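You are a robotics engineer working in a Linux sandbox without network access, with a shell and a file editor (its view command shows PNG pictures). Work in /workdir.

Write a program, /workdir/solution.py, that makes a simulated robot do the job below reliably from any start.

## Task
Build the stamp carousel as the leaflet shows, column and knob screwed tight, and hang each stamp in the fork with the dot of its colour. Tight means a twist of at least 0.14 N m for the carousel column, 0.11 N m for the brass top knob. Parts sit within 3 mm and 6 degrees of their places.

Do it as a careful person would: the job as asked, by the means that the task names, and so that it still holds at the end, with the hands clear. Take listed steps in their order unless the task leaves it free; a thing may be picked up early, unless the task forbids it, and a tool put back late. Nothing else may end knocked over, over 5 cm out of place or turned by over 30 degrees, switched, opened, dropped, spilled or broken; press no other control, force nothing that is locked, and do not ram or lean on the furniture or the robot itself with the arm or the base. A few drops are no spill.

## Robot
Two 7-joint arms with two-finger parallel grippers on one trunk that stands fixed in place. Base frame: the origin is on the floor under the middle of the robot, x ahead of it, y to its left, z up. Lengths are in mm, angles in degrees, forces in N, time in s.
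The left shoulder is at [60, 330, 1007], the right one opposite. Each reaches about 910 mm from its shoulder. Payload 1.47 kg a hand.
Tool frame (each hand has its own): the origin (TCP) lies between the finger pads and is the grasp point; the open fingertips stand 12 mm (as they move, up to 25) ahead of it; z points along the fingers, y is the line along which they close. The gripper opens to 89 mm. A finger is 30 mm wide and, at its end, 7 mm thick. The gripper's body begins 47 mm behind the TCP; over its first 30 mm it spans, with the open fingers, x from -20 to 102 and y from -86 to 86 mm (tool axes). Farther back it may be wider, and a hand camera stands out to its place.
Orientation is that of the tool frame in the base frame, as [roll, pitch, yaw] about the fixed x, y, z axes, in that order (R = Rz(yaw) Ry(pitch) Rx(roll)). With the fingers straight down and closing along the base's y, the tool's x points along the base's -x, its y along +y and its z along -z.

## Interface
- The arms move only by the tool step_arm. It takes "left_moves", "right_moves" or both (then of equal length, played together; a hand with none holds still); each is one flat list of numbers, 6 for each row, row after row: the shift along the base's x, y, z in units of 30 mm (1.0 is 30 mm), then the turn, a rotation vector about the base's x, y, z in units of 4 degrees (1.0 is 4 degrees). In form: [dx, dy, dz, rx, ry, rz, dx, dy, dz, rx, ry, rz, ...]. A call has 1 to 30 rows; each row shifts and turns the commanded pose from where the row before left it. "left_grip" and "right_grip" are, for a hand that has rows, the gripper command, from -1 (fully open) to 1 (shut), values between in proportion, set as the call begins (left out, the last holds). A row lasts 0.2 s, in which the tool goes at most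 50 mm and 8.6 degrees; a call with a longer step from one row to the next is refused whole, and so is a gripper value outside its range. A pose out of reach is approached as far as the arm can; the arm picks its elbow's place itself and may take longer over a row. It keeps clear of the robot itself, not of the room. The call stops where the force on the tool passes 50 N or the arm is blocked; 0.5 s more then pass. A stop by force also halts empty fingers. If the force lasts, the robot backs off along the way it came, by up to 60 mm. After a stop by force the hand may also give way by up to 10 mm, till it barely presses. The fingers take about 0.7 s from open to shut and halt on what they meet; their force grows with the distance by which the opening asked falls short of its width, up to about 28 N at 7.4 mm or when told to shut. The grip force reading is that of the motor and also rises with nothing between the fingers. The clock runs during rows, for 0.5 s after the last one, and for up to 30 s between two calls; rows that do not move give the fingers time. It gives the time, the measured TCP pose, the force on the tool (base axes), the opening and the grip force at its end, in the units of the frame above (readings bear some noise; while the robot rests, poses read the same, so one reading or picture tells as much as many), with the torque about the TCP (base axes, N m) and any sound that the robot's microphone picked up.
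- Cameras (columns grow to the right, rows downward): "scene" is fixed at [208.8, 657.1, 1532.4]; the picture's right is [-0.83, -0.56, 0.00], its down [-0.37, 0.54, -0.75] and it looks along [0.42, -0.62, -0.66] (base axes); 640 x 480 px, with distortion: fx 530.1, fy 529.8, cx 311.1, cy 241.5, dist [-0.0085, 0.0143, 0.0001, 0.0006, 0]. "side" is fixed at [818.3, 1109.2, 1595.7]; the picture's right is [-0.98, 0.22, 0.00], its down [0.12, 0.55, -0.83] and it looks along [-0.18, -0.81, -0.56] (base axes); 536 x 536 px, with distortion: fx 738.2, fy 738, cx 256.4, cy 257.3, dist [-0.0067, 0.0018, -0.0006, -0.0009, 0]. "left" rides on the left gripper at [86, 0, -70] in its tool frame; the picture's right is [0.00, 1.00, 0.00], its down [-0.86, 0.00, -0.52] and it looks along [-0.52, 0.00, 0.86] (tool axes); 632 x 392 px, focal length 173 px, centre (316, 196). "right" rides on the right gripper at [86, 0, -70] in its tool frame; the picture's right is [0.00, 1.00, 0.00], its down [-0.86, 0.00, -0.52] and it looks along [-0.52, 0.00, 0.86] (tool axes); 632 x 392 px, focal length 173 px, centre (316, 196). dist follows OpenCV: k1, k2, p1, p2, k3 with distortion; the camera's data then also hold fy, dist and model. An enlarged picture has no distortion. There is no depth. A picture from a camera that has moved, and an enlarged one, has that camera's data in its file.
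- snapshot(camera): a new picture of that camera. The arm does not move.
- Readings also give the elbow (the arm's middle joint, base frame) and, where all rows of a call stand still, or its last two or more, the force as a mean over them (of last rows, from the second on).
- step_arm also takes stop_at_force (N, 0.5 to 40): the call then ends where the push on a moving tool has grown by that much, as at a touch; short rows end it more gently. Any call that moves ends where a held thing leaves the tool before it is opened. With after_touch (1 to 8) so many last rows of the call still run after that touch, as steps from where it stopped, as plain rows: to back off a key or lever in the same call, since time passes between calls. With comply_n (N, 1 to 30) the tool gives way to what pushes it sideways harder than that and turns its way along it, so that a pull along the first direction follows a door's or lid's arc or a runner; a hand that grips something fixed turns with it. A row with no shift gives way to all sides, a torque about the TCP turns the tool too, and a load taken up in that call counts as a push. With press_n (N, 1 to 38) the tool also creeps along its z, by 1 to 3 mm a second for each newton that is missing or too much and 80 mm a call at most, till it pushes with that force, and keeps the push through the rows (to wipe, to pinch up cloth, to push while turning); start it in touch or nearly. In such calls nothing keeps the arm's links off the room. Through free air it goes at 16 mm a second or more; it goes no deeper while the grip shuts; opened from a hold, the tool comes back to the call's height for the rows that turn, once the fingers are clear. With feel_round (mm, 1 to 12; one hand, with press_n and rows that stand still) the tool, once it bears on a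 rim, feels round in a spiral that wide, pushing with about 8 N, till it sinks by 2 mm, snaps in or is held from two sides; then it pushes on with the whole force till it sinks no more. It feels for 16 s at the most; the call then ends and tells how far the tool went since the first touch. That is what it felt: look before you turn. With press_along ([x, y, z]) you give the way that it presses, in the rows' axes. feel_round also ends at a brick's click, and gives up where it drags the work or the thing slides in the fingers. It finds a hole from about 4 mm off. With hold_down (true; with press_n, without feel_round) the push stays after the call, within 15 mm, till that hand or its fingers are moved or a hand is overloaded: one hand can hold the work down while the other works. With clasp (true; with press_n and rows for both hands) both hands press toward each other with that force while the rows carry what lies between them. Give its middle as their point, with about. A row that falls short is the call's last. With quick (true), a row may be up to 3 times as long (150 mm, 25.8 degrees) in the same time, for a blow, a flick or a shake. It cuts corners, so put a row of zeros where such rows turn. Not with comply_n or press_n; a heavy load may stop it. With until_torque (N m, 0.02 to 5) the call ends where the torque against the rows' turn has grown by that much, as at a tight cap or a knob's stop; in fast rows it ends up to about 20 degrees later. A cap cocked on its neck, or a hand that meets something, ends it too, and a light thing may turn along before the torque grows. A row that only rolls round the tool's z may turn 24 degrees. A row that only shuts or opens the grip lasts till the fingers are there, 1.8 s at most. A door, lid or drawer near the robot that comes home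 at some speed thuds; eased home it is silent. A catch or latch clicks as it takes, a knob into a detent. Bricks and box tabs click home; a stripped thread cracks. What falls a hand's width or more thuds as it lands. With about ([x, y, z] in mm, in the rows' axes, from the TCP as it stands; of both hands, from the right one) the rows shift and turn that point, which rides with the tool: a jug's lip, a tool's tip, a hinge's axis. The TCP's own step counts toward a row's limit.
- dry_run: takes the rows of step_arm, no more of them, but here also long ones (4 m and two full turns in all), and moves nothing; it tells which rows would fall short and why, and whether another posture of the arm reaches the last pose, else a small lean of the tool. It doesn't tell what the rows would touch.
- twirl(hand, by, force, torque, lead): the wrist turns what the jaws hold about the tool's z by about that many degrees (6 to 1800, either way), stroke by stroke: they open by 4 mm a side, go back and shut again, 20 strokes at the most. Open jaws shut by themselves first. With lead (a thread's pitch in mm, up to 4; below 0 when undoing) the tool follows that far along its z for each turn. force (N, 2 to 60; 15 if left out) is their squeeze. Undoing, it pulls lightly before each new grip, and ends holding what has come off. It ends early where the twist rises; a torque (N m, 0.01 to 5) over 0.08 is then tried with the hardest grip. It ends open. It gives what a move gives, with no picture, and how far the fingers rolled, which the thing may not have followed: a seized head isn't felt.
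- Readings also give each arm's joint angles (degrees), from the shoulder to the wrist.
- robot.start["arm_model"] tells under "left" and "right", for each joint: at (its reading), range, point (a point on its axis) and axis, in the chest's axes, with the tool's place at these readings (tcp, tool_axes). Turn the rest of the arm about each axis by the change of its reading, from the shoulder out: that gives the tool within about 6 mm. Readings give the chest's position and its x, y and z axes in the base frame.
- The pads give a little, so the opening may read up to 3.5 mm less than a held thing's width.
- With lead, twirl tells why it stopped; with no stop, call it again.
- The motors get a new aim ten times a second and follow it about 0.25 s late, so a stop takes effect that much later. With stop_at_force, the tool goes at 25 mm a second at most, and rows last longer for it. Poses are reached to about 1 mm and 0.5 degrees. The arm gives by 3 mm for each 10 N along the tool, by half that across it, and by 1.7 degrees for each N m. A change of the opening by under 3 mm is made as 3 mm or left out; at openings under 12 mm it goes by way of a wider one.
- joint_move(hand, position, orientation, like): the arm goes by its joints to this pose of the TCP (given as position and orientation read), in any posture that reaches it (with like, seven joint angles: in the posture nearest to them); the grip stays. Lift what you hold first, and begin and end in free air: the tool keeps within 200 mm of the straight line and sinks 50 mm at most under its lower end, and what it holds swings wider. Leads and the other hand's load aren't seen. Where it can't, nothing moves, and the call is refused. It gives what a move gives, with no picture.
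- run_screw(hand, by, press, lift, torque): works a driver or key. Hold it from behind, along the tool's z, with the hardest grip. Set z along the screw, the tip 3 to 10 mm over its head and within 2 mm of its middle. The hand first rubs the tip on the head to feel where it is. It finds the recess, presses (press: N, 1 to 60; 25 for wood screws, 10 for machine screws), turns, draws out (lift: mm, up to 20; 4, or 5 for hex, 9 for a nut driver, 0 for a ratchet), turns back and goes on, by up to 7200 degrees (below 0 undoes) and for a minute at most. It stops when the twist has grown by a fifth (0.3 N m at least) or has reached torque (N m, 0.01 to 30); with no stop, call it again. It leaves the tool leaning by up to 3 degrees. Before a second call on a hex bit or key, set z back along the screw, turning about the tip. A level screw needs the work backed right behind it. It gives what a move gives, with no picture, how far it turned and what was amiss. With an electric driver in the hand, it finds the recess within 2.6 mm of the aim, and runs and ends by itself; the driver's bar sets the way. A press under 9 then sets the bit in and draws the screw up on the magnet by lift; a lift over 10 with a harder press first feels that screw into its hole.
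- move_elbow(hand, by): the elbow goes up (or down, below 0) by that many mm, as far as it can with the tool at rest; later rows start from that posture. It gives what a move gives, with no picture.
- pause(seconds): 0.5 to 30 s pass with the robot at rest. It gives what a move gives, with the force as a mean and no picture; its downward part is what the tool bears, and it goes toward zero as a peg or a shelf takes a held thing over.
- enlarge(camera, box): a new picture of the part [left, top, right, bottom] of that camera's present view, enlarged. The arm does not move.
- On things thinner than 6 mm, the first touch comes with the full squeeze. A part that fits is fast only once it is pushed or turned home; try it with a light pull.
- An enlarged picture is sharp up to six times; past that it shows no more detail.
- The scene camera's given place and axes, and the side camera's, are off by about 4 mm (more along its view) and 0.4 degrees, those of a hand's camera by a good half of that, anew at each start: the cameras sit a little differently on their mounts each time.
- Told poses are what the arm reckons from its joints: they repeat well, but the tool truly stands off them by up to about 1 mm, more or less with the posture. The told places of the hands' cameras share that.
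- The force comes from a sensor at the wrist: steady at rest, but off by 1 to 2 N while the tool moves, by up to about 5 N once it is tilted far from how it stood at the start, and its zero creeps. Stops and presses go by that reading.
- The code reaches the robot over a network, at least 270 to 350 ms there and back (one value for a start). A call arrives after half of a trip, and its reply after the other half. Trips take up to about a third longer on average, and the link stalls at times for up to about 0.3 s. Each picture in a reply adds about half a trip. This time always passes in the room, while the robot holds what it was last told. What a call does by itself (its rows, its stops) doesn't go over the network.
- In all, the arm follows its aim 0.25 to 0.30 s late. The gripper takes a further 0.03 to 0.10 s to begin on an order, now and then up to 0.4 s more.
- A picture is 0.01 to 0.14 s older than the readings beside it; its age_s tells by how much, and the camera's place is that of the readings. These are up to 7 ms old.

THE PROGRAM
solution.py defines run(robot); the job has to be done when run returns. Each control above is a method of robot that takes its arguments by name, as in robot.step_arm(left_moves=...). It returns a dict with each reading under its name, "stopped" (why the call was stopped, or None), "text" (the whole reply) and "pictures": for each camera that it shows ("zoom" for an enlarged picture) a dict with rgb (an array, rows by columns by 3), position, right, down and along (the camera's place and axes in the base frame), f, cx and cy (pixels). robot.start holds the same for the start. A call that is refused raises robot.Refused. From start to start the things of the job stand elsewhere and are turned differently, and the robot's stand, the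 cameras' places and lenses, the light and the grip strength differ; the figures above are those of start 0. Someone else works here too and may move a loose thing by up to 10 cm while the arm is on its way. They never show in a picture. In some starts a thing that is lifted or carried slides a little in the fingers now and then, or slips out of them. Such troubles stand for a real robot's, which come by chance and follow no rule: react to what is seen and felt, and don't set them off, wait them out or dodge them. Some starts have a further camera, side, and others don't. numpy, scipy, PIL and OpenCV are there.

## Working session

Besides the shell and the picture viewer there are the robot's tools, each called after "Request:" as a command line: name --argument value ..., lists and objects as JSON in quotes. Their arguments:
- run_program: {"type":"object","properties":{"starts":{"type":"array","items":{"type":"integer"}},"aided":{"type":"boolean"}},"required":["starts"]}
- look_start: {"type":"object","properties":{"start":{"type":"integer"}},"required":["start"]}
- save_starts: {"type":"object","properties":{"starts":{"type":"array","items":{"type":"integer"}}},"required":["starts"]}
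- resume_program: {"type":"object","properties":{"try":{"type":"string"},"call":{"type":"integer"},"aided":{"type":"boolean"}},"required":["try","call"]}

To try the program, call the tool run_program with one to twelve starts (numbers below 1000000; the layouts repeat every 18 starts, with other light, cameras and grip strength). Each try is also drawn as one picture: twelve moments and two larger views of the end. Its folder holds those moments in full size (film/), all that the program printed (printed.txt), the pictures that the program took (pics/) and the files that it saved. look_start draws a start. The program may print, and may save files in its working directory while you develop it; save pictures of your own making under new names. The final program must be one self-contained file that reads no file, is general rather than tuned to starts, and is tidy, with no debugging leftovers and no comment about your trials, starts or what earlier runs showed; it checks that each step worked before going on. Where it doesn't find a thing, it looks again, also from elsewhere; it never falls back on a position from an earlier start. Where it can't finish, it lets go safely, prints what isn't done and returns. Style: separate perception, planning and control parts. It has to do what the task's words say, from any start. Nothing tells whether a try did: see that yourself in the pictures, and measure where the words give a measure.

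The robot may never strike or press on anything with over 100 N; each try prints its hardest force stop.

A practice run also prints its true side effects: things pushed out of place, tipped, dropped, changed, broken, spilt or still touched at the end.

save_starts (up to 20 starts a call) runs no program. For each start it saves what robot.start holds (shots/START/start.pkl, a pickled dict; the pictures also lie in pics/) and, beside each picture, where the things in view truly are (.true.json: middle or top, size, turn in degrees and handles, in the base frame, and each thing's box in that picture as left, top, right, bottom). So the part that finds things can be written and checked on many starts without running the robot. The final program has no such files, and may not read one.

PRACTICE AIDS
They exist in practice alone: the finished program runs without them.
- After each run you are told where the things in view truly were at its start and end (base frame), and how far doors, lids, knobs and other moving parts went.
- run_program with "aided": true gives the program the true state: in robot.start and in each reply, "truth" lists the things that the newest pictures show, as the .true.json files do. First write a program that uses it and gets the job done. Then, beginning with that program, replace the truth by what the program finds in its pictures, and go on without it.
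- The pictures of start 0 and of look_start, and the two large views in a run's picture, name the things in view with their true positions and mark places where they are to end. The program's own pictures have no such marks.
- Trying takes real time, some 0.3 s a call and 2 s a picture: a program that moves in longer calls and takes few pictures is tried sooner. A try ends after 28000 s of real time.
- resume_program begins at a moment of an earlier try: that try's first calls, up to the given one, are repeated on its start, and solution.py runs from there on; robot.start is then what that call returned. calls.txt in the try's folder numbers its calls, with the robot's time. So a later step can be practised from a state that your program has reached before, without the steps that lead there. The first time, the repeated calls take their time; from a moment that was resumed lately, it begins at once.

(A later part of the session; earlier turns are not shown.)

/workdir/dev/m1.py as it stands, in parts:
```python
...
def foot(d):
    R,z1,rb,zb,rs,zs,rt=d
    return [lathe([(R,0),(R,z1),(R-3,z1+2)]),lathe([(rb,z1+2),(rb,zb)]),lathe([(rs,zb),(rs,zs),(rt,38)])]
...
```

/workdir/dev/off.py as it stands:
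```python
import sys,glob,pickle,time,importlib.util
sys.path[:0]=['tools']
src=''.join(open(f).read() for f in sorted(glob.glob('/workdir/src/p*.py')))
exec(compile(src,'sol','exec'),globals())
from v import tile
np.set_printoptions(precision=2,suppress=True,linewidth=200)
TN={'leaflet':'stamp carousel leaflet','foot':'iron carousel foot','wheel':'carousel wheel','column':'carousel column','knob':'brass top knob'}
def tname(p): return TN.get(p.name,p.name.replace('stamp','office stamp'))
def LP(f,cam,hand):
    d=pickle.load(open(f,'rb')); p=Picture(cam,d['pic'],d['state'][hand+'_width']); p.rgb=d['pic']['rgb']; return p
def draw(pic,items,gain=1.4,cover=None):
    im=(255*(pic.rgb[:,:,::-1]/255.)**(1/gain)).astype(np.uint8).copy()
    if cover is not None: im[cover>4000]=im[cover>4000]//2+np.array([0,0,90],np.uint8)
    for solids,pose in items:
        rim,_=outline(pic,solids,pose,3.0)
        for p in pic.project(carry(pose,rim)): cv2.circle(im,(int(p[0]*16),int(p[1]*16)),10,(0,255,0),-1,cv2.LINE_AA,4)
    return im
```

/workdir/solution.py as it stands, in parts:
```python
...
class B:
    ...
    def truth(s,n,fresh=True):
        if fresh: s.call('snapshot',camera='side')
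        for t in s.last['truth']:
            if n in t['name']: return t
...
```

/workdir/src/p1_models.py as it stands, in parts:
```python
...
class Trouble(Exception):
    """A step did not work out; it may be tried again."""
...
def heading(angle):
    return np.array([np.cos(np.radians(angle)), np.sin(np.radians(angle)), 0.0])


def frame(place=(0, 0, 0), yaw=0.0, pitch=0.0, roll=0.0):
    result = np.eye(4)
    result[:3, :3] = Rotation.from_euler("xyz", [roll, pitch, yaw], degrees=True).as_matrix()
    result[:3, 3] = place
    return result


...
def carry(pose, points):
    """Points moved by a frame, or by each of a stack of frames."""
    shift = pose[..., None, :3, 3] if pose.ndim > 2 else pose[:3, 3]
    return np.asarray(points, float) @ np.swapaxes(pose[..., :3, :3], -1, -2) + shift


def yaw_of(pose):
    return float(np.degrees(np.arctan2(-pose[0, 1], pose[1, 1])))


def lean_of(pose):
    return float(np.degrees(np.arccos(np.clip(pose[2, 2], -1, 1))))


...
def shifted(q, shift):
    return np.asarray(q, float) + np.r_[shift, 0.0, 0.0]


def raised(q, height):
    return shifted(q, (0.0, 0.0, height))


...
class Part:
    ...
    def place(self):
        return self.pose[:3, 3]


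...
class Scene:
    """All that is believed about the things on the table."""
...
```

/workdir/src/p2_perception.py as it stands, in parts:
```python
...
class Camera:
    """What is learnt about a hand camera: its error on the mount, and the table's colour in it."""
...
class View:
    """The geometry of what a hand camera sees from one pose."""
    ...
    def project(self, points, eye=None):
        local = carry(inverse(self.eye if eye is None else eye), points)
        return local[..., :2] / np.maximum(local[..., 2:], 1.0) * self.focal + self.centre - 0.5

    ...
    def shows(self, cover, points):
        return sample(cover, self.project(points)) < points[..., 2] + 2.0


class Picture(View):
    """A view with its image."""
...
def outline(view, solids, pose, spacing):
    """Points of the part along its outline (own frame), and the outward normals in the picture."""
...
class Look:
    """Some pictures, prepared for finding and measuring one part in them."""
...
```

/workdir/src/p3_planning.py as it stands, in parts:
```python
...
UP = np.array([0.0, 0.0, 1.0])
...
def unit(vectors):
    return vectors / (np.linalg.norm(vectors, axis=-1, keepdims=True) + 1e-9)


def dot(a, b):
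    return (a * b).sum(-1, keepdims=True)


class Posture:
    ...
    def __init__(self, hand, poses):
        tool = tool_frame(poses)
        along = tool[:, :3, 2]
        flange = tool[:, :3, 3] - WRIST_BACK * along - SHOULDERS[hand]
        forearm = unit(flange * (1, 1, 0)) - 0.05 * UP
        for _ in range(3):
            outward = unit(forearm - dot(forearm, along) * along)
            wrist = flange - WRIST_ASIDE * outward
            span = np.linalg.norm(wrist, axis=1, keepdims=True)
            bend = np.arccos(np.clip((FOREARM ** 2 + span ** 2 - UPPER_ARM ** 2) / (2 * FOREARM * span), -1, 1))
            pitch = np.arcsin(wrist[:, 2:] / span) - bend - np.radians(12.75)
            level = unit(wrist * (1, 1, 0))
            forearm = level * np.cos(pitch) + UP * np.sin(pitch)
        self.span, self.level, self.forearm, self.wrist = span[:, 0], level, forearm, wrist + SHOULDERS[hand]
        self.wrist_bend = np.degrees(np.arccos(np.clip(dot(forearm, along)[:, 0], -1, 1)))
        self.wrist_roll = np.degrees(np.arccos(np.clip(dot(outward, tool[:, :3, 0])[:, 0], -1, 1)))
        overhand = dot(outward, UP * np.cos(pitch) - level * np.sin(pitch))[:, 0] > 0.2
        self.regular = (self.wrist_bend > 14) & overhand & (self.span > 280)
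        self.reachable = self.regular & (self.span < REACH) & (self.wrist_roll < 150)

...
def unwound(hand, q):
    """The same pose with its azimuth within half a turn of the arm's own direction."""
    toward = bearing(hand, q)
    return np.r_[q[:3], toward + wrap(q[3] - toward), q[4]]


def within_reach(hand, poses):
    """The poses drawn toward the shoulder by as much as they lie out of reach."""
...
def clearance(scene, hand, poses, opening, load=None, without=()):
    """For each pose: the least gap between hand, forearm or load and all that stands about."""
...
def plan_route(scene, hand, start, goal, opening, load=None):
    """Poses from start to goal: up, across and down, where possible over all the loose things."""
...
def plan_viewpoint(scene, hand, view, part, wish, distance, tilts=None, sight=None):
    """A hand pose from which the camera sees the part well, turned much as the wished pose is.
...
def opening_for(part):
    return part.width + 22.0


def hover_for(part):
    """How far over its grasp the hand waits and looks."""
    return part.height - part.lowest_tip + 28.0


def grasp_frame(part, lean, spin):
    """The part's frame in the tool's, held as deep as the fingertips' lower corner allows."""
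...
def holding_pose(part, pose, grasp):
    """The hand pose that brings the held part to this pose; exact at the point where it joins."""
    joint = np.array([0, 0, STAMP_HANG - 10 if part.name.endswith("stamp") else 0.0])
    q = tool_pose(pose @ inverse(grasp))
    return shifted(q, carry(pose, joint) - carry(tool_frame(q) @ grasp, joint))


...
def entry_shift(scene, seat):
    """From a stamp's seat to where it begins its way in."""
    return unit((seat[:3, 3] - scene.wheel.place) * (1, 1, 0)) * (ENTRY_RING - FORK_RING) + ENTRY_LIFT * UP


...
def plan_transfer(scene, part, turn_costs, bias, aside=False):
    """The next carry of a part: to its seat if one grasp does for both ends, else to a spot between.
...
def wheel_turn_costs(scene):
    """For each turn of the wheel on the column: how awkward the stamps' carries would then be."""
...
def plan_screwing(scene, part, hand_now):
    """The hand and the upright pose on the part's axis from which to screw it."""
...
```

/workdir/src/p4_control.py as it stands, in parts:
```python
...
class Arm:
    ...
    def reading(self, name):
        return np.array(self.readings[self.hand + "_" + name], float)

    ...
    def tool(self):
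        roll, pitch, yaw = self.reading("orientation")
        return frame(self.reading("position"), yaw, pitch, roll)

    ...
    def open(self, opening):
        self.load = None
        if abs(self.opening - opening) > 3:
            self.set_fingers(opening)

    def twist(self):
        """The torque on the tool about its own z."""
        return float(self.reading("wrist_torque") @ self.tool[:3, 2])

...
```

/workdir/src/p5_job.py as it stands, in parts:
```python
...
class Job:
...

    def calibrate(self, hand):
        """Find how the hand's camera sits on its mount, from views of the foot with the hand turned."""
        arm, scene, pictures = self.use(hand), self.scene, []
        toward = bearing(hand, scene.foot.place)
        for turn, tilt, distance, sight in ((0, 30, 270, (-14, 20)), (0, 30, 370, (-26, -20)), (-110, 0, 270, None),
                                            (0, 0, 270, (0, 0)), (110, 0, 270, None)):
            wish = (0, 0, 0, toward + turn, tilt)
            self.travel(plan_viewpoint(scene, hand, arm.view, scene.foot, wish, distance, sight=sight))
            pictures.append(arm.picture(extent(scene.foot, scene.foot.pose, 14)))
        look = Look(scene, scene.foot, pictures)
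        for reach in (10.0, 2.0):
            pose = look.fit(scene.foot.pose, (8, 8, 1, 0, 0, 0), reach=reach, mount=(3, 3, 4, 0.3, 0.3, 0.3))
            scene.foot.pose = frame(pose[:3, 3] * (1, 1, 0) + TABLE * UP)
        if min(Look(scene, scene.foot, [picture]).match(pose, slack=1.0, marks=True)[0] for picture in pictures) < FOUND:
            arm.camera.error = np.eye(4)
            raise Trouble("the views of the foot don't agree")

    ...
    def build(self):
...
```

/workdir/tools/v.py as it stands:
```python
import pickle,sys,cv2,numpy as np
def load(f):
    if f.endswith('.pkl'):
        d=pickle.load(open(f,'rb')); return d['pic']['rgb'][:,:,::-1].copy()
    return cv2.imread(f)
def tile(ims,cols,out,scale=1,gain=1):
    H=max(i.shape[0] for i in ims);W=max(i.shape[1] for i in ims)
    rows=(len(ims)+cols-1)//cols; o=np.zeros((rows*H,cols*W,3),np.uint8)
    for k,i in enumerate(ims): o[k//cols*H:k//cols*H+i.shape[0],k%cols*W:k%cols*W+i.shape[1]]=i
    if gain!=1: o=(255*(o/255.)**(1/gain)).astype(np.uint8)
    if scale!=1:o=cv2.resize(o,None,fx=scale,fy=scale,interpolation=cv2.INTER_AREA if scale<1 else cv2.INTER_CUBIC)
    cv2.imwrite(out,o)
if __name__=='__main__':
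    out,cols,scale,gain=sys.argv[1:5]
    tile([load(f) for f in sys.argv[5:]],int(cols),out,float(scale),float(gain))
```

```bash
                    return plan.target
                self.set_down(plan.target)
                if aside:
                    return None
        raise Trouble("the %s could not be taken" % part.name)

    # ---- the leaflet's steps ----

    def thread_on(self, part, base, above, rim, step):
        """Lower the held part onto its peg: the top of the peg and the rim that it can catch on lie so
        high over its seat. Where it does catch, it is lifted and tried a step aside."""
        arm, scene = self.arm, self.scene
        yaw = yaw_of(self.fetch(part, wheel_turn_costs(scene) if part is scene.wheel else np.zeros(len(SPINS))))
        arm = self.arm
        self.measure_base(base, holding_pose(part, scene.seat(part) @ frame(yaw=yaw), arm.load[1]), (60, -30))
        seat = scene.seat(part) @ frame(yaw=yaw)
        self.travel(raised(holding_pose(part, seat, arm.load[1]), above + 8))
        self.measure_load(arm.picture(extent(part, arm.tool @ arm.load[1], 10)))
        goal = holding_pose(part, seat, arm.load[1])
        arm.settle(raised(goal, above + 4))
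        if rim < above:
            arm.feel(raised(goal, rim + 2.5), 3.0, 2.0)
        for offset in poke_pattern(step, 3):
            aim = shifted(goal, offset)
            arm.settle(raised(aim, rim + 2), 0.15)
            arm.feel(raised(aim, rim - 4), 3.0)
            if arm.q[2] < goal[2] + rim - 2.5:
                arm.feel(raised(aim, -3), 3.0, 1.5)
                return arm.q[2] - goal[2]
            arm.play([raised(arm.q, 3)], rests=0)
        raise Trouble("the %s would not go on" % part.name)

    def start_thread(self, part):
        base, above = (self.scene.foot, 14.0) if part is self.scene.column else (self.scene.wheel, 11.0)
        height = self.thread_on(part, base, above, above, 1.0)
        part.pose, part.mounted = self.scene.seat(part) @ frame(height * UP), True
        self.arm.open(part.width + 10)

    def screw(self, part):
        scene = self.scene
        lead, least, _ = THREADS[part.name]
        hand, q = plan_screwing(scene, part, self.arm.hand)
        arm = self.use(hand)
        arm.settle(np.r_[q[:3], arm.q[3], 0])
        for _ in range(6):
            reply = arm.call("twirl", hand=hand, by=720, force=25, torque=least + 0.06, lead=lead)
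            if reply["stopped"]:
                break
        part.pose = scene.seat(part)
        twist = self.tighten(part, least + 0.06)
        arm.open(opening_for(part))
        arm.move(within_reach(hand, [raised(arm.q, hover_for(part) - 15)])[0])
        if twist < least + 0.015:
            raise Trouble("the %s took a twist of only %.2f N m" % (part.name, twist))

    def tighten(self, part, aim):
        """Turn on with the hardest grip until the wrist feels the twist aimed at. Returns the most felt."""
        arm = self.arm
        arm.open(part.width + 10)
        q = plan_screwing(self.scene, part, arm.hand)[1]
        arm.move(np.r_[arm.q[:3], arm.q[3] + (q[3] + 20 - arm.q[3]) / 2, 0])
        arm.move(q + (0, 0, 0, 20, 0))
        arm.settle(q + (0, 0, 0, 20, 0))
        slack, most = arm.twist(), 0.0
        arm.set_fingers(0)
        for _ in range(16):
            arm.call("step_arm", **{arm.hand + "_moves": [0, 0, 0, 0, 0, -2.5 / 4] + STILL * 2})
            most = max(most, abs(arm.twist() - slack))
            if most >= aim:
                break
        return most

    def clear_foot(self):
        """Move away what the wheel would overhang or crowd."""
        scene = self.scene
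        for part in [scene.knob, *scene.stamps]:
            if part.pose is not None and np.linalg.norm(part.place - scene.foot.place) < 132:
                self.fetch(part, None, aside=True)

    def mount_wheel(self):
        scene = self.scene
        height = self.thread_on(scene.wheel, scene.foot, 33.0, 22.0, 0.55)
        if height > 2.5:
            raise Trouble("the wheel jams on the pin")
        self.release(scene.wheel)
        scene.wheel.pose, scene.wheel.mounted = scene.seat(scene.wheel) @ frame(yaw=yaw_of(scene.wheel.pose)), True

    def hang(self, stamp):
        scene = self.scene
        self.fetch(stamp, np.where(SPINS == 0, 0, np.inf))
        arm = self.arm
        self.measure_base(scene.wheel, holding_pose(stamp, scene.seat(stamp), arm.load[1]), (0,))
        self.measure_load(arm.picture(extent(stamp, arm.tool @ arm.load[1], 12)))
        seat = scene.seat(stamp)
        goal = holding_pose(stamp, seat, arm.load[1])
        entry = shifted(goal, entry_shift(scene, seat))
        self.travel(entry)
        arm.settle(entry)
        if arm.feel(raised(goal, ENTRY_LIFT), 3.0, 3.0):
            arm.move(entry, 8.0)
            raise Trouble("the %s met something on its way into the fork" % stamp.name)
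        arm.feel(raised(goal, -3), 2.5)
        self.release(stamp)
        stamp.pose, stamp.mounted = seat, True

    # ---- the whole ----

    def attempt(self, step, *arguments, tries=4):
        for self.failures in range(tries):
            try:
                return step(*arguments)
            except Trouble as trouble:
                print("trouble:", trouble)
                if self.failures == tries - 1:
                    raise
                self.free_hand()

    def free_hand(self):
        """Put back on the table whatever is still held."""
        arm = self.arm
        if arm and arm.load:
            arm.move(within_reach(arm.hand, [raised(arm.q, 20)])[0], 10.0)
            self.set_down(plan_rest(self.scene, arm.hand, *arm.load))

    def build(self):
        scene = self.scene
        self.attempt(self.take_stock)
        self.attempt(self.start_thread, scene.column)
        self.attempt(self.screw, scene.column)
        self.attempt(self.clear_foot)
        self.attempt(self.mount_wheel)
        self.attempt(self.start_thread, scene.knob)
        self.attempt(self.screw, scene.knob)
        for stamp in scene.stamps:
            self.attempt(self.hang, stamp)
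        self.park()


def run(robot):
    job = Job(robot)
    try:
        job.build()
    except Trouble as trouble:
        print("not done:", trouble)
E
python3 - <<'E'
import re
p='/workdir/src/p1_models.py'; s=open(p).read()
s=s.replace("""        self.marks = solids         # what is measured for an exact pose
""","""        self.marks = solids         # what is measured for an exact pose
        self.bulk = solids          # what the hand keeps clear of
""")
s=s.replace("""    return Part("leaflet", "grey", [sheet], yaws=range(-12, 13, 2))
""","""    leaflet = Part("leaflet", "grey", [sheet])
    leaflet.bulk = [block((-4, 150), (-214, 214), (-4, 304))]
    return leaflet
""")
s=s.replace("""        self.forks = {}     # colour: direction of its fork in the wheel's frame
""","""        self.forks = {}         # colour: direction of its fork in the wheel's frame
        self.table_span = None  # the corners of a rectangle that is known to be table
        self.is_surveyed = False

    def floor(self):
        \"\"\"The height below which the hand may not go: over everything, while nothing is known.\"\"\"
        return TABLE - 3 if self.is_surveyed else TABLE + self.column.height

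    def wall(self):
        return 700.0 if self.leaflet.pose is None else self.leaflet.place[0] + 180

    def tallest_loose(self):
        return TABLE + max(part.height * (not part.mounted) for part in self.parts[1:])
""")
open(p,'w').write(s)
p='/workdir/src/p3_planning.py'; s=open(p).read()
s=s.replace('''def opening_for(part):''','''def plan_label_view(scene, hand, view, stamp):
    """A hand pose from which the camera faces one of the stamp's long sides."""
    middle, poses, costs = stamp.place + 10 * UP, [], []
    for side, swing, slope, distance, turn, tilt in itertools.product(
            (-90, 90), (0, -35, 35), (45, 55), (220, 290), range(-120, 121, 30), (0, 20, 35)):
        ray = heading(yaw_of(stamp.pose) + side + swing) * np.cos(np.radians(slope)) + UP * np.sin(np.radians(slope))
        q = np.array([0, 0, 0, bearing(hand, middle) + turn, tilt])
        eye = tool_frame(q) @ CAMERA_MOUNT
        sight = -ray @ eye[:3, :3]
        if sight[2] > 0.65 and -0.7 < sight[1] / sight[2] < 0.05:
            poses.append(shifted(q, middle + distance * ray - eye[:3, 3]))
            costs.append(abs(swing) / 35 + slope / 10 + distance / 70 + abs(turn) / 60 - 4 * sight[2])
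    poses = np.array(poses)[np.argsort(costs)]
    poses = poses[Posture(hand, poses).reachable]
    for q in poses[clearance(scene, hand, poses, view.opening) > 20] if len(poses) else ():
        trial = View(view.camera, tool_frame(q), view.opening)
        if trial.shows(trial.cover(scene, stamp), carry(stamp.pose, stamp.solids[0].corners)).all():
            return q
    raise Trouble("the %s's label can't be seen" % stamp.name)


def opening_for(part):''')
s=s.replace('''def wheel_turn_costs(scene):''','''def plan_rest(scene, hand, part, grasp):
    """A pose on the table at which the hand can put down what it holds."""
    best = (np.inf, None)
    for count, spot in enumerate(free_spots(scene, part)):
        poses = np.array([holding_pose(part, frame(spot, yaw), grasp) for yaw in SPINS])
        costs = stage_costs(scene, hand, part, poses, [0 * UP, hover_for(part) * UP], 8.0) + count / 10
        best = min(best, (costs.min(), frame(spot, SPINS[costs.argmin()])), key=lambda option: option[0])
    if not np.isfinite(best[0]):
        raise Trouble("there is no room to put down the " + part.name)
    return best[1]


def wheel_turn_costs(scene):''')
open(p,'w').write(s)
E
cat > dev/t3.py <<'E'
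exec(open('dev/off.py').read())
for f in sorted(glob.glob('runs/00[5789]_start1/*.pkl'))[::3]+sorted(glob.glob('runs/010_start2[04]/[sw]*.pkl')):
    st=pickle.load(open(f,'rb'))['state']
    h='right' if ('009' in f or 'right' in f) else 'left'
    r,p,y=st[h+'_orientation']; q=tool_pose(frame(st[h+'_position'],y,p,r)); P=Posture(h,q[None]); j=st[h+'_joint angles']
    print(h[0],q.round(),P.span.round(),P.wrist_bend.round(),P.wrist_roll.round(),'|',np.round(j),st[h+'_elbow'][2])
E
python3 dev/t3.py
```

```text
l [700. 287. 985.  -0.  -0.] [609.] [81.] [3.] | [ 17.  38. -22.  63.  13.  82.  -3.] 1207.8
l [564. 144. 950.  -0.   0.] [498.] [63.] [20.] | [ 36.  14. -17. 103.   4.  64.  17.] 1278.9
l [ 564.  144. 1010.    0.   -0.] [525.] [73.] [20.] | [16. 12.  5. 95. -1. 73. 21.] 1282.7
l [ 562.  144. 1020.    0.    0.] [528.] [74.] [20.] | [15. 12.  6. 94. -2. 75. 22.] 1284.0
l [ 564.  143. 1060.   -0.    0.] [549.] [81.] [20.] | [14. 12.  7. 88. -2. 81. 21.] 1283.1
l [ 564.  145. 1061. -146.    1.] [551.] [82.] [126.] | [   2.   12.   21.   88.   -3.   80. -123.] 1284.1
r [583. -21. 924.  68.  20.] [489.] [42.] [53.] | [ 10.  20.  19. 106.  10.  41. -48.] 1266.8
r [640. 101. 972. -18.  20.] [631.] [73.] [64.] | [ 45.  48.  -7.  50. -13.  72.  62.] 1164.2
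r [605. 118. 963. -18.  20.] [616.] [69.] [68.] | [ 49.  43.  -7.  60. -14.  68.  66.] 1184.8
r [ 605.  118. 1022.  -18.   20.] [635.] [80.] [65.] | [ 48.  45.  -7.  47. -13.  79.  64.] 1176.9
l [ 470.  331. 1120.    0.   35.] [341.] [44.] [0.] | [  1. -39.  -1. 140.  -1.  44.   1.] 1266.8
l [ 470.   60. 1120.    0.   35.] [426.] [53.] [55.] | [ -2. -24.  37. 122.  -8.  48.  40.] 1292.0
r [ 469. -330. 1120.   -0.   35.] [341.] [44.] [0.] | [ 26. -42. -20. 139. -24.  48.  18.] 1256.9
r [ 470.  -61. 1119.   -0.   35.] [424.] [52.] [55.] | [ 29. -18.  10. 122. -24.  51.  52.] 1301.2
l [ 605.   45. 1000.    0.   31.] [474.] [37.] [49.] | [  2.  12.  31. 109. -36.  39.  55.] 1284.9
l [645.  46. 990.   0.  31.] [501.] [36.] [46.] | [  3.  19.  29. 101. -39.  40.  54.] 1269.1
l [644.  46. 986.  90.  -0.] [616.] [82.] [116.] | [ 14.  40.  21.  59. -13.  83. 122.] 1198.9
l [644.  46. 986. -90.   0.] [616.] [82.] [64.] | [  1.  47.  49.  58. -33.  88. -50.] 1182.0
l [644.  46. 986. 170.   0.] [617.] [82.] [164.] | [  -3.   52.   62.   57.  -44.   92. -146.] 1167.9
l [583.  46. 986.  60.  -0.] [566.] [74.] [89.] | [  7.  26.  28.  82. -12.  75.  96.] 1249.0
l [ 470.  332. 1120.    0.   35.] [340.] [44.] [0.] | [ 31. -44. -23. 139. -28.  49.  21.] 1252.1
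l [ 470.   58. 1120.   -0.   35.] [425.] [52.] [55.] | [ 37. -18.   5. 122. -27.  52.  53.] 1302.2
r [ 470. -330. 1120.   -0.   35.] [340.] [44.] [0.] | [ 33. -44. -25. 139. -30.  50.  23.] 1251.0
r [ 472.  -61. 1120.   -0.   35.] [427.] [52.] [54.] | [ 38. -18.   3. 121. -28.  52.  54.] 1302.1
l [ 564.  302. 1000.    0.   31.] [354.] [25.] [7.] | [ 37. -15. -33. 136. -22.  27.  20.] 1301.0
l [604. 302. 990.   0.  31.] [385.] [23.] [6.] | [ 41.  -5. -38. 130. -11.  23.  12.] 1303.0
l [604. 301. 986.  90.  -0.] [520.] [70.] [93.] | [ 37.  17. -39.  97.  11.  70.  85.] 1274.9
l [604. 301. 986. -90.  -0.] [520.] [70.] [87.] | [ 16.  14. -15.  96.   4.  70. -89.] 1277.9
l [604. 302. 986. 170.   0.] [521.] [70.] [173.] | [ 46.  20. -51.  96.  16.  72. 162.] 1269.9
l [544. 302. 984.  60.   0.] [465.] [66.] [64.] | [ 41.   3. -38. 112.   2.  66.  63.] 1298.0
```

```bash
cd /workdir && cat > dev/hooks.py <<'E'


# ======== DEV HOOKS ========
import pickle, time, os, traceback
np.set_printoptions(precision=2,suppress=True,linewidth=220)
_LOG=open('log.txt','w'); _S=dict(job=None,truth={},n=0,fit=0,t=0,depth=0)
def log(*a):
    print('%4d %6.1f'%(_S['n'],_S['t']),' '*_S['depth'],*a,file=_LOG); _LOG.flush()
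_TN={'leaflet':'stamp carousel leaflet','foot':'iron carousel foot','wheel':'carousel wheel','column':'carousel column','knob':'brass top knob'}
def _err(part,pose):
    t=_S['truth'].get(_TN.get(part.name,part.name.replace('stamp','office stamp')))
    if not t or pose is None: return ''
    c=carry(pose,(0,0,part.height/2)); m=60 if part.name=='wheel' else 360
    y=((yaw_of(pose)-t['yaw']-(30 if m==60 else 0)+m/2)%m-m/2) if len(part.yaws)>1 else 0
    return 'ERR %s yaw %.1f tilt %s'%(c-t['centre'],y,t['tilt'])
def _short(a):
    if isinstance(a,Part): return a.name
    if isinstance(a,Transfer): return 'T(%s lean %d spin %d %s %s)'%(a.hand,a.lean,a.spin,a.target[:3,3].round(),a.is_final)
    if isinstance(a,np.ndarray): return str(a[:3,3].round(1))+' %.1f/%.1f'%(yaw_of(a),lean_of(a)) if a.shape==(4,4) else (str(a.round(1)) if a.size<7 else '')
    if isinstance(a,(list,dict,Picture)): return ''
    if isinstance(a,tuple): return '('+','.join(_short(x) for x in a)+')'
    if isinstance(a,float): return '%.2f'%a
    return str(a)
def _trace(cls,name,post=None):
    f=getattr(cls,name)
    def g(self,*a,**k):
        log('>',name,*map(_short,a)); _S['depth']+=1
        try: r=f(self,*a,**k)
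        finally: _S['depth']-=1
        x=post(self,a,r) if post else ''
        if r is not None and not isinstance(r,(Picture,list)) or x: log('<',name,_short(r),x)
        return r
    setattr(cls,name,g)
for _n in 'take_stock survey find read_label pick set_down fetch thread_on start_thread screw tighten clear_foot mount_wheel hang free_hand release'.split()+list(globals().get('_MORE',[])):
    if hasattr(Job,_n): _trace(Job,_n)
_trace(Job,'calibrate',lambda s,a,r:'cam %s %s foot %s'%(s.arm.camera.error[:3,3],Rotation.from_matrix(s.arm.camera.error[:3,:3]).as_rotvec(degrees=True),_err(s.scene.foot,s.scene.foot.pose)))
_trace(Job,'measure_base',lambda s,a,r:_short(a[0].pose)+' '+_err(a[0],a[0].pose))
_ml=Job.measure_load
def _measure_load(s,*a,**k):
    part,g0=s.arm.load; r=_ml(s,*a,**k); g1=s.arm.load[1]; G=(0,0,part.grip_height)
    log('load',part.name,'d',carry(g1,G)-carry(g0,G),'rot',Rotation.from_matrix(g1[:3,:3]@g0[:3,:3].T).as_rotvec(degrees=True),'end',g1[:3,3]-g0[:3,3],'w',s.arm.opening,_err(part,s.arm.tool@g1)); return r
Job.measure_load=_measure_load
_fu=find_upright
def find_upright(scene,part,pictures,area):
    s,p=_fu(scene,part,pictures,area); log('seen',part.name,'%.2f'%s,_short(p) if p is not None else '',_err(part,p)); return s,p
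_mt=Job.moved_things
def _moved(s):
    r=_mt(s)
    if r: log('MOVED?',[p.name for p in r])
    return r
Job.moved_things=_moved
_call=Arm.call
def _c(s,control,**k):
    r=_call(s,control,**k); _S['n']+=1; _S['t']=r.get('time',_S['t'])
    for t in r.get('truth') or []: _S['truth'][t['name']]=t
    if control not in('enlarge','snapshot'):
        o={a:b for a,b in k.items() if 'moves' not in a and a!='hand'}; n=len(k.get(s.hand+'_moves',[]))//6
        log('.',s.hand[0],control[:5],n,o or '',s.q.round(1),'F',s.reading('force'),'tw %.3f'%s.twist(),'w',s.opening,'el',s.reading('elbow')[2],'J',s.reading('joint angles')[[2,4,5,6]].round(),
            *[(a,r[a]) for a in r if a in('fingers rolled',) or 'sound' in a or 'heard' in a],'STOP '+r['stopped'][:150] if r.get('stopped') else '')
    return r
Arm.call=_c
_pi=Picture.__init__
def _pinit(s,camera,data,*a,**k):
    _pi(s,camera,data,*a,**k); s.rgb=data['rgb']; s.n=_S['n']
Picture.__init__=_pinit
_fit=Look.fit
def _f(s,pose,*a,**k):
    r=_fit(s,pose,*a,**k); os.makedirs('fit',exist_ok=True); _S['fit']+=1
    if len(s.pictures)<3 or 'mount' in k:
      for pic,cover in s:
        im=(255*(pic.rgb[:,:,::-1]/255.)**(1/1.4)).astype(np.uint8).copy()
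        for P,c in((pose,(0,0,255)),(r,(0,255,0))):
            pts=carry(P,outline(pic,s.part.marks,P,2.0)[0])
            if len(pts):
              for p in pic.project(pts[pic.shows(cover,pts)]): cv2.circle(im,(int(p[0]*16),int(p[1]*16)),12,c,-1,cv2.LINE_AA,4)
        cv2.imwrite('fit/%04d_%s.jpg'%(pic.n,s.part.name.split()[0]),im)
    return r
Look.fit=_f
def _dump(job,name):
    st=dict(scene=job.scene,cams={h:a.camera for h,a in job.arms.items()},loads={h:a.load for h,a in job.arms.items()},hand=job.arm and job.arm.hand)
    def plain(o):
        if isinstance(o,Part): return o.name
    d=dict(poses={p.name:(p.pose,p.mounted,p.label) for p in job.scene.parts},scene={k:v for k,v in job.scene.__dict__.items() if k in('forks','table_span','is_surveyed')},
           cams={h:a.camera.__dict__ for h,a in job.arms.items()},loads={h:a.load and (a.load[0].name,a.load[1]) for h,a in job.arms.items()},hand=st['hand'],truth=_S['truth'])
    os.makedirs('st',exist_ok=True); pickle.dump(d,open('st/%s.pkl'%name,'wb'))
def _restore(job,f):
    d=pickle.load(open(f,'rb')); by={p.name:p for p in job.scene.parts}
    for n,(a,b,c) in d['poses'].items(): by[n].pose,by[n].mounted,by[n].label=a,b,c
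    job.scene.__dict__.update(d['scene'])
    for h,a in job.arms.items():
        a.camera.__dict__.update(d['cams'][h]); a.load=d['loads'][h] and (by[d['loads'][h][0]],d['loads'][h][1])
    job.arm=d['hand'] and job.arms[d['hand']]
_ap=Arm.picture
def _pic(s,*a,**k):
    r=_ap(s,*a,**k); _dump(_S['job'],'p%04d'%_S['n']); return r
Arm.picture=_pic
_att=Job.attempt
def _attempt(s,step,*a,**k):
    _S['step']=_S.get('step',-1)+1
    if _RESUME and _S['step']<_RESUME[1]: return
    if _STOP is not None and _S['step']>=_STOP: raise Trouble('dev stop')
    _dump(s,'step%02d'%_S['step']); log('=== STEP',_S['step'],'call',_S['n'])
    return _att(s,step,*a,**k)
Job.attempt=_attempt
_print=print
def print(*a,**k):
    if 'file' not in k: log('PRINT',*a)
    _print(*a,**k)
_ji=Job.__init__
def _jinit(s,robot):
    _ji(s,robot); _S['job']=s
    if _RESUME: _restore(s,'/workdir/runs/%s/st/step%02d.pkl'%_RESUME[:2]); _S['n']=_RESUME[2]
Job.__init__=_jinit
_run=run
def run(robot):
    for t in robot.start.get('truth') or []: _S['truth'][t['name']]=t
    t0=time.process_time()
    try: _run(robot)
    except Exception:
        log(traceback.format_exc()); _print(traceback.format_exc()[-400:])
    _print('end t=%.0f calls=%d cpu=%.0f'%(_S['t'],_S['n'],time.process_time()-t0))
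E
cat > tools/build.sh <<'E'
#!/bin/bash
# build.sh final | dev [STOP] [RESUME tuple]
cd /workdir
cat src/p*.py > solution.py
if [ "$1" = dev ]; then printf '\n_STOP=%s\n_RESUME=%s\n' "${2:-None}" "${3:-None}" >> solution.py; cat dev/hooks.py >> solution.py; fi
python3 -m py_compile solution.py && echo built
E
chmod +x tools/build.sh
cat > dev/t4.py <<'E'
exec(open('dev/off.py').read())
import json
LEAF={}
for d in glob.glob('runs/010_*'): LEAF[int(d[-2:])%18]=pickle.load(open(d+'/T.pkl','rb'))
def scene_for(i,rng):
    T={}
    for f in glob.glob(f'shots/{i}/pics/*.true.json'):
        j=json.load(open(f)); 
        for t in (j if isinstance(j,list) else j.get('things',j.get('truth'))): T[t['name']]=t
    T.update(LEAF.get(i,{})); S=Scene()
    for p in S.parts[1:]: t=T[tname(p)]; p.pose=frame([*t['centre'][:2],800],t['yaw']); p.label=1
    tl=T.get(tname(S.leaflet))
    if tl: S.leaflet.pose=frame(np.array(tl['centre'])-96.5*heading(tl['yaw']+90)-[0,0,129],tl['yaw']+90,30)
    else: S.leaflet.pose=frame([max([p.place[0]+p.radius+15 for p in S.parts[1:] if abs(p.place[1]-S.foot.place[1])<210]),S.foot.place[1],804],0,30)
    S.forks=dict(zip(COLOURS,rng.permutation(6)*60.)); pl=[p.place for p in S.parts[1:]]; S.table_span=(np.min(pl,0),np.max(pl,0)); S.is_surveyed=True
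    return S
if __name__=='__main__':
  for i in map(int,sys.argv[1:]):
    rng=np.random.default_rng(i); S=scene_for(i,rng); t0=time.time(); out='%d:'%i; Q={h:np.array(PARKED[h],float) for h in PARKED}; cur=[None]; worst=[99]
    def go(h,q,o,load=None):
        if cur[0] not in(None,h): c=cur[0]; cur[0]=None; go(c,np.array(PARKED[c],float),45)
        cur[0]=h; r=plan_route(S,h,Q[h],q,o,load); Q[h]=r[-1]; worst[0]=min(worst[0],clearance(S,h,r,o,load).min())
    def do(p,tc,aside=False):
        global out
        out+=' '+p.name[:3]
        for _ in range(4):
            bias=np.zeros((2,5,24))+np.array([h!=cur[0] for h in SHOULDERS])[:,None,None]
            pl=plan_transfer(S,p,tc,bias,aside); g=grasp_frame(p,pl.lean,pl.spin); h=pl.hand; out+='%s%s%d'%('' if pl.is_final else '*',h[0].upper(),pl.lean)
            q=holding_pose(p,p.pose,g); go(h,raised(q,hover_for(p)),opening_for(p)); Q[h]=raised(unwound(h,q),25); p.pose=None; q=holding_pose(p,pl.target,g)
            if pl.is_final:
                b=S.wheel if S.wheel.mounted else S.foot
                go(h,plan_viewpoint(S,h,View(Camera(),np.eye(4),p.width,(p,g)),b,q,150 if b is S.wheel else 190),p.width,(p,g))
            go(h,shifted(q,entry_shift(S,pl.target)) if pl.is_final and p in S.stamps else raised(q,41 if p is S.wheel else 22),p.width,(p,g))
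            p.pose=pl.target; p.mounted=pl.is_final; Q[h]=within_reach(h,[raised(unwound(h,q),hover_for(p)-10)])[0]
            if pl.is_final or aside: return
    try:
        z=np.zeros(24); do(S.column,z); plan_screwing(S,S.column,cur[0])
        for p in [S.knob,*S.stamps]:
            if np.linalg.norm(p.place-S.foot.place)<132: do(p,None,True)
        do(S.wheel,wheel_turn_costs(S)); do(S.knob,z); plan_screwing(S,S.knob,cur[0])
        for p in S.stamps: do(p,np.where(SPINS==0,0,np.inf))
    except Trouble as t: out+=' TROUBLE '+str(t)
    print(out,'gap %.0f %.0fs'%(worst[0],time.time()-t0),flush=True)
E
(python3 dev/t4.py 0 1 2 3 4 5 6 7 8 > /tmp/a.txt 2>&1 & python3 dev/t4.py 9 10 11 12 13 14 15 16 17 > /tmp/b.txt 2>&1; wait); cat /tmp/a.txt /tmp/b.txt
```

```text
0: col*L10 TROUBLE there is no free way for the left hand gap 99 0s
1: col*L10 TROUBLE there is no free way for the left hand gap 99 0s
2: col*L20 TROUBLE there is no free way for the left hand gap 99 1s
3: colL0 TROUBLE there is no free way for the left hand gap 99 0s
4: col*L20 TROUBLE there is no free way for the left hand gap 99 1s
5: col*L10 TROUBLE there is no free way for the left hand gap 99 0s
6: col*L10 TROUBLE there is no free way for the left hand gap 99 0s
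7: colL0 TROUBLE there is no free way for the left hand gap 99 0s
8: col*L10 TROUBLE there is no free way for the left hand gap 99 0s
9: col*L10 TROUBLE there is no free way for the left hand gap 99 0s
10: col*L10 TROUBLE there is no free way for the left hand gap 99 0s
11: col*L20 TROUBLE there is no free way for the left hand gap 99 3s
12: col*L10 TROUBLE there is no free way for the left hand gap 99 0s
13: col*L10 TROUBLE there is no free way for the left hand gap 99 0s
14: col*L10 TROUBLE there is no free way for the left hand gap 99 0s
15: col*L10 TROUBLE there is no free way for the left hand gap 99 0s
16: col*L10 TROUBLE there is no free way for the left hand gap 99 0s
17: col*L10 TROUBLE there is no free way for the left hand gap 99 0s
```

```bash
cd /workdir && python3 - <<'E'
p='/workdir/src/p3_planning.py'; s=open(p).read()
s=s.replace("""        overhand = dot(outward, UP * np.cos(pitch) - level * np.sin(pitch))[:, 0] > 0.2
""","""        bent_to = unit(along - dot(along, forearm) * forearm)
        overhand = dot(bent_to, level * np.sin(pitch) - UP * np.cos(pitch))[:, 0] > 0.2
""")
open(p,'w').write(s)
E
(python3 dev/t4.py 0 1 2 3 4 5 6 7 8 > /tmp/a.txt 2>&1 & python3 dev/t4.py 9 10 11 12 13 14 15 16 17 > /tmp/b.txt 2>&1; wait); cat /tmp/a.txt /tmp/b.txt
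```

```text
0: colL0 wheL0 knoL0 redL10 yelL0 greR10 bluR10 purR30 bla*R20L10 gap 5 5s
1: colL0 kno*L0 wheL0 knoL0 redR10 yelL0 greR0 bluR10 purL0 blaL0 gap 8 3s
2: col*L20R0 wheR0 kno*L0R0 redR10 yelR0 greR20 bluR0 purR0 blaR10 gap 5 4s
3: colL0 bla*R0 wheL0 knoL0 redL10 yelR0 greR0 bluR10 purL0 blaR0 gap 8 3s
4: colL0 wheL0 knoL0 redL0 yelL0 greL0 bluR0 purR0 blaL0 gap 8 3s
5: colL0 wheL0 kno*L10L0 redL10 yelR0 greR0 bluR0 purR0 blaR10 gap 6 4s
6: col*L10L0 kno*R0 wheL0 knoL0 redR10 yelL10 greR0 bluR0 purR10 blaR0 gap 6 3s
7: colL0 wheL0 knoL0 redR0 yelL0 greL0 bluL0 purL0 blaR0 gap 8 3s
8: colL0 blu*L0 wheL0 kno*L20L0 redL0 yelR0 greR0 bluL0 purR0 blaR0 gap 8 5s
9: colL0 blu*R0 wheR0 knoL0 redR0 yelR0 greR0 bluR0 purR0 blaR0 gap 8 3s
10: colL0 wheL0 knoL0 redR0 yelR10 greR0 bluR0 purR0 blaR0 gap 8 3s
11: col*L20L0 pur*R0 wheL0 knoL0 redR0 yelR10 greR0 bluR0 purR10 blaR0 gap 7 5s
12: colL0 blu*L10 wheL0 knoL0 redR0 yelL0 greR0 bluL0 purR0 blaR0 gap 8 3s
13: colL0 wheL0 knoL0 redR10 yelL10 greR10 bluL0 purL0 blaR30 gap 8 4s
14: col*L10L0 wheL10 kno*L20R0 redR0 yelR0 greR0 bluR10 TROUBLE there is no free way for the right hand gap 8 6s
15: col*L10L0 wheL0 knoL0 redR10 yelL10 greR10 bluR10 purR0 blaL10 gap 6 3s
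16: col*L10R0 yel*L0 gre*L0 wheR10 knoR0 redR10 yelR10 greR10 bluR0 purR0 blaR0 gap 8 3s
17: col*L10L0 wheL0 kno*L10L0 redL10 TROUBLE there is no free way for the left hand gap 8 3s
```

```bash
cd /workdir && tools/build.sh dev
```

```text
built
```

Request:
run_program --starts '[1,3,7,10]' --aided true

```text
start 1: the program ran to its end; ended at 1257 s after 499 calls; force stops 0; side effects: none; picture: runs/011_start1/film.png
truly, at the start (base frame, mm): iron carousel foot middle [564.0, 144.0, 819.0], turned 4.0 degrees; carousel wheel middle [544.0, 399.0, 811.0], turned 3.0 degrees; red office stamp middle [717.0, -266.0, 837.0], turned -61.0 degrees; yellow office stamp middle [586.0, -14.0, 837.0], turned -32.0 degrees; green office stamp middle [654.0, -170.0, 837.0], turned 91.0 degrees; blue office stamp middle [509.0, -265.0, 837.0], turned -53.0 degrees; purple office stamp middle [565.0, -79.0, 837.0], turned -97.0 degrees; black office stamp middle [475.0, -63.0, 837.0], turned -99.0 degrees; carousel column middle [700.0, 287.0, 869.0], turned -37.0 degrees; brass top knob middle [465.0, 159.0, 813.0], turned -12.0 degrees
truly, at the end (base frame, mm): iron carousel foot middle [565.0, 143.0, 819.0], turned 4.0 degrees; carousel wheel middle [565.0, 144.0, 940.0], turned -143.0 degrees; red office stamp middle [530.0, 190.0, 916.0], turned -143.0 degrees; yellow office stamp middle [508.0, 137.0, 916.0], turned -84.0 degrees; green office stamp middle [542.0, 93.0, 916.0], turned -23.0 degrees; blue office stamp middle [599.0, 97.0, 916.0], turned 37.0 degrees; purple office stamp middle [621.0, 151.0, 916.0], turned 98.0 degrees; black office stamp middle [586.0, 194.0, 916.0], turned 157.0 degrees; carousel column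 middle [565.0, 143.0, 894.0], turned -65.0 degrees; brass top knob middle [565.0, 143.0, 965.0], turned -45.0 degrees
truly, parts that move: top tissue drawer slides from 0 (shut) to 336 (open) mm: 0 at the start, 0 to 0 on the way, 0 at the end; top card drawer slides from 0 (shut) to 336 (open) mm: 0 at the start, 0 to 0 on the way, 0 at the end; third tissue drawer slides from 0 (shut) to 336 (open) mm: 0 at the start, 0 to 0 on the way, 0 at the end; third card drawer slides from 0 (shut) to 336 (open) mm: 0 at the start, 0 to 0 on the way, 0 at the end
trouble: the views of the foot don't agree
trouble: the views of the foot don't agree
end t=1257 calls=499 cpu=32

start 3: the program ran to its end; ended at 62 s after 26 calls; force stops 0; side effects: none; picture: runs/011_start3/film.png
truly, at the start (base frame, mm): iron carousel foot middle [635.0, 9.0, 819.0], turned -103.0 degrees; carousel wheel middle [521.0, 196.0, 811.0], turned -94.0 degrees; red office stamp middle [501.0, -100.0, 837.0], turned 30.0 degrees; yellow office stamp middle [552.0, -230.0, 837.0], turned -14.0 degrees; green office stamp middle [647.0, -271.0, 837.0], turned -20.0 degrees; blue office stamp middle [740.0, -239.0, 837.0], turned 115.0 degrees; purple office stamp middle [469.0, 45.0, 837.0], turned 125.0 degrees; black office stamp middle [639.0, -119.0, 837.0], turned -118.0 degrees; carousel column middle [675.0, 300.0, 869.0], turned 31.0 degrees; brass top knob middle [579.0, 311.0, 813.0], turned -70.0 degrees
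truly, at the end (base frame, mm): iron carousel foot middle [635.0, 9.0, 819.0], turned -103.0 degrees; carousel wheel middle [521.0, 196.0, 811.0], turned -94.0 degrees; red office stamp middle [501.0, -100.0, 837.0], turned 30.0 degrees; yellow office stamp middle [552.0, -230.0, 837.0], turned -14.0 degrees; green office stamp middle [647.0, -271.0, 837.0], turned -20.0 degrees; blue office stamp middle [740.0, -239.0, 837.0], turned 115.0 degrees; purple office stamp middle [469.0, 45.0, 837.0], turned 125.0 degrees; black office stamp middle [639.0, -119.0, 837.0], turned -118.0 degrees; carousel column middle [675.0, 300.0, 869.0], turned 31.0 degrees; brass top knob middle [579.0, 311.0, 813.0], turned -70.0 degrees; stamp carousel leaflet middle [831.0, 21.0, 933.0], turned -89.0 degrees; top tissue drawer middle [598.0, -75.0, 666.0], slid to 0.0 (shut 0.0, open 336.0)
truly, parts that move: top tissue drawer slides from 0 (shut) to 336 (open) mm: 0 at the start, 0 to 0 on the way, 0 at the end
trouble: the views of the foot don't agree
trouble: the left hand did not get there (None)
trouble: the left hand did not get there (None)
trouble: the left hand did not get there (None)
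not done: the left hand did not get there (None)
end t=62 calls=26 cpu=1

start 7: the program ran to its end; ended at 436 s after 212 calls; force stops 0; side effects: none; picture: runs/011_start7/film.png
truly, at the start (base frame, mm): iron carousel foot middle [504.0, 158.0, 819.0], turned 178.0 degrees; carousel wheel middle [482.0, 366.0, 811.0], turned 135.0 degrees; red office stamp middle [609.0, -173.0, 837.0], turned -96.0 degrees; yellow office stamp middle [431.0, -73.0, 837.0], turned -159.0 degrees; green office stamp middle [496.0, -193.0, 837.0], turned -129.0 degrees; blue office stamp middle [503.0, 25.0, 837.0], turned 75.0 degrees; purple office stamp middle [549.0, -119.0, 837.0], turned 152.0 degrees; black office stamp middle [679.0, -76.0, 837.0], turned -155.0 degrees; carousel column middle [639.0, 351.0, 869.0], turned -4.0 degrees; brass top knob middle [627.0, -1.0, 813.0], turned 131.0 degrees; stamp carousel leaflet middle [770.0, 186.0, 933.0], turned -89.0 degrees
truly, at the end (base frame, mm): iron carousel foot middle [504.0, 158.0, 819.0], turned 178.0 degrees; carousel wheel middle [482.0, 366.0, 811.0], turned 135.0 degrees; red office stamp middle [609.0, -173.0, 837.0], turned -96.0 degrees; yellow office stamp middle [431.0, -73.0, 837.0], turned -159.0 degrees; green office stamp middle [496.0, -193.0, 837.0], turned -129.0 degrees; blue office stamp middle [503.0, 25.0, 837.0], turned 75.0 degrees; purple office stamp middle [549.0, -119.0, 837.0], turned 152.0 degrees; black office stamp middle [679.0, -76.0, 837.0], turned -155.0 degrees; carousel column middle [596.0, 113.0, 816.0], turned -122.0 degrees; brass top knob middle [627.0, -1.0, 813.0], turned 131.0 degrees; stamp carousel leaflet middle [770.0, 186.0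, 933.0], turned -89.0 degrees; top tissue drawer middle [548.0, 25.0, 666.0], slid to 0.0 (shut 0.0, open 336.0)
truly, parts that move: top tissue drawer slides from 0 (shut) to 336 (open) mm: 0 at the start, 0 to 0 on the way, 0 at the end; top card drawer slides from 0 (shut) to 336 (open) mm: 0 at the start, 0 to 0 on the way, 0 at the end
trouble: the views of the foot don't agree
trouble: the column took a twist of only 0.01 N m
trouble: the column took a twist of only 0.01 N m
trouble: the column took a twist of only 0.00 N m
trouble: the column took a twist of only 0.00 N m
not done: the column took a twist of only 0.00 N m
end t=436 calls=212 cpu=22

start 10: the program ran to its end; ended at 405 s after 164 calls; force stops 0; side effects: none; picture: runs/011_start10/film.png
truly, at the start (base frame, mm): iron carousel foot middle [525.0, -22.0, 819.0], turned -9.0 degrees; carousel wheel middle [561.0, 170.0, 811.0], turned -84.0 degrees; red office stamp middle [496.0, -234.0, 837.0], turned -22.0 degrees; yellow office stamp middle [749.0, -276.0, 837.0], turned -66.0 degrees; green office stamp middle [578.0, -224.0, 837.0], turned 81.0 degrees; blue office stamp middle [626.0, -161.0, 837.0], turned 117.0 degrees; purple office stamp middle [544.0, -160.0, 837.0], turned 2.0 degrees; black office stamp middle [485.0, -347.0, 837.0], turned -173.0 degrees; carousel column middle [683.0, 208.0, 869.0], turned -4.0 degrees; brass top knob middle [431.0, 150.0, 813.0], turned 175.0 degrees
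truly, at the end (base frame, mm): iron carousel foot middle [525.0, -22.0, 819.0], turned -9.0 degrees; carousel wheel middle [561.0, 170.0, 811.0], turned -84.0 degrees; red office stamp middle [496.0, -234.0, 837.0], turned -22.0 degrees; yellow office stamp middle [749.0, -276.0, 837.0], turned -66.0 degrees; green office stamp middle [578.0, -224.0, 837.0], turned 81.0 degrees; blue office stamp middle [626.0, -161.0, 837.0], turned 117.0 degrees; purple office stamp middle [544.0, -160.0, 837.0], turned 2.0 degrees; black office stamp middle [485.0, -347.0, 837.0], turned -173.0 degrees; carousel column middle [683.0, 208.0, 869.0], turned -4.0 degrees; brass top knob middle [431.0, 150.0, 813.0], turned 175.0 degrees; stamp carousel leaflet middle [815.0, -11.0, 933.0], turned -88.0 degrees; top tissue drawer middle [598.0, -125.0, 666.0], slid to 0.0 (shut 0.0, open 336.0)
truly, parts that move: top tissue drawer slides from 0 (shut) to 336 (open) mm: 0 at the start, 0 to 0 on the way, 0 at the end
trouble: the views of the foot don't agree
trouble: the views of the foot don't agree
trouble: the views of the foot don't agree
trouble: the views of the foot don't agree
not done: the views of the foot don't agree
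end t=405 calls=164 cpu=10
```

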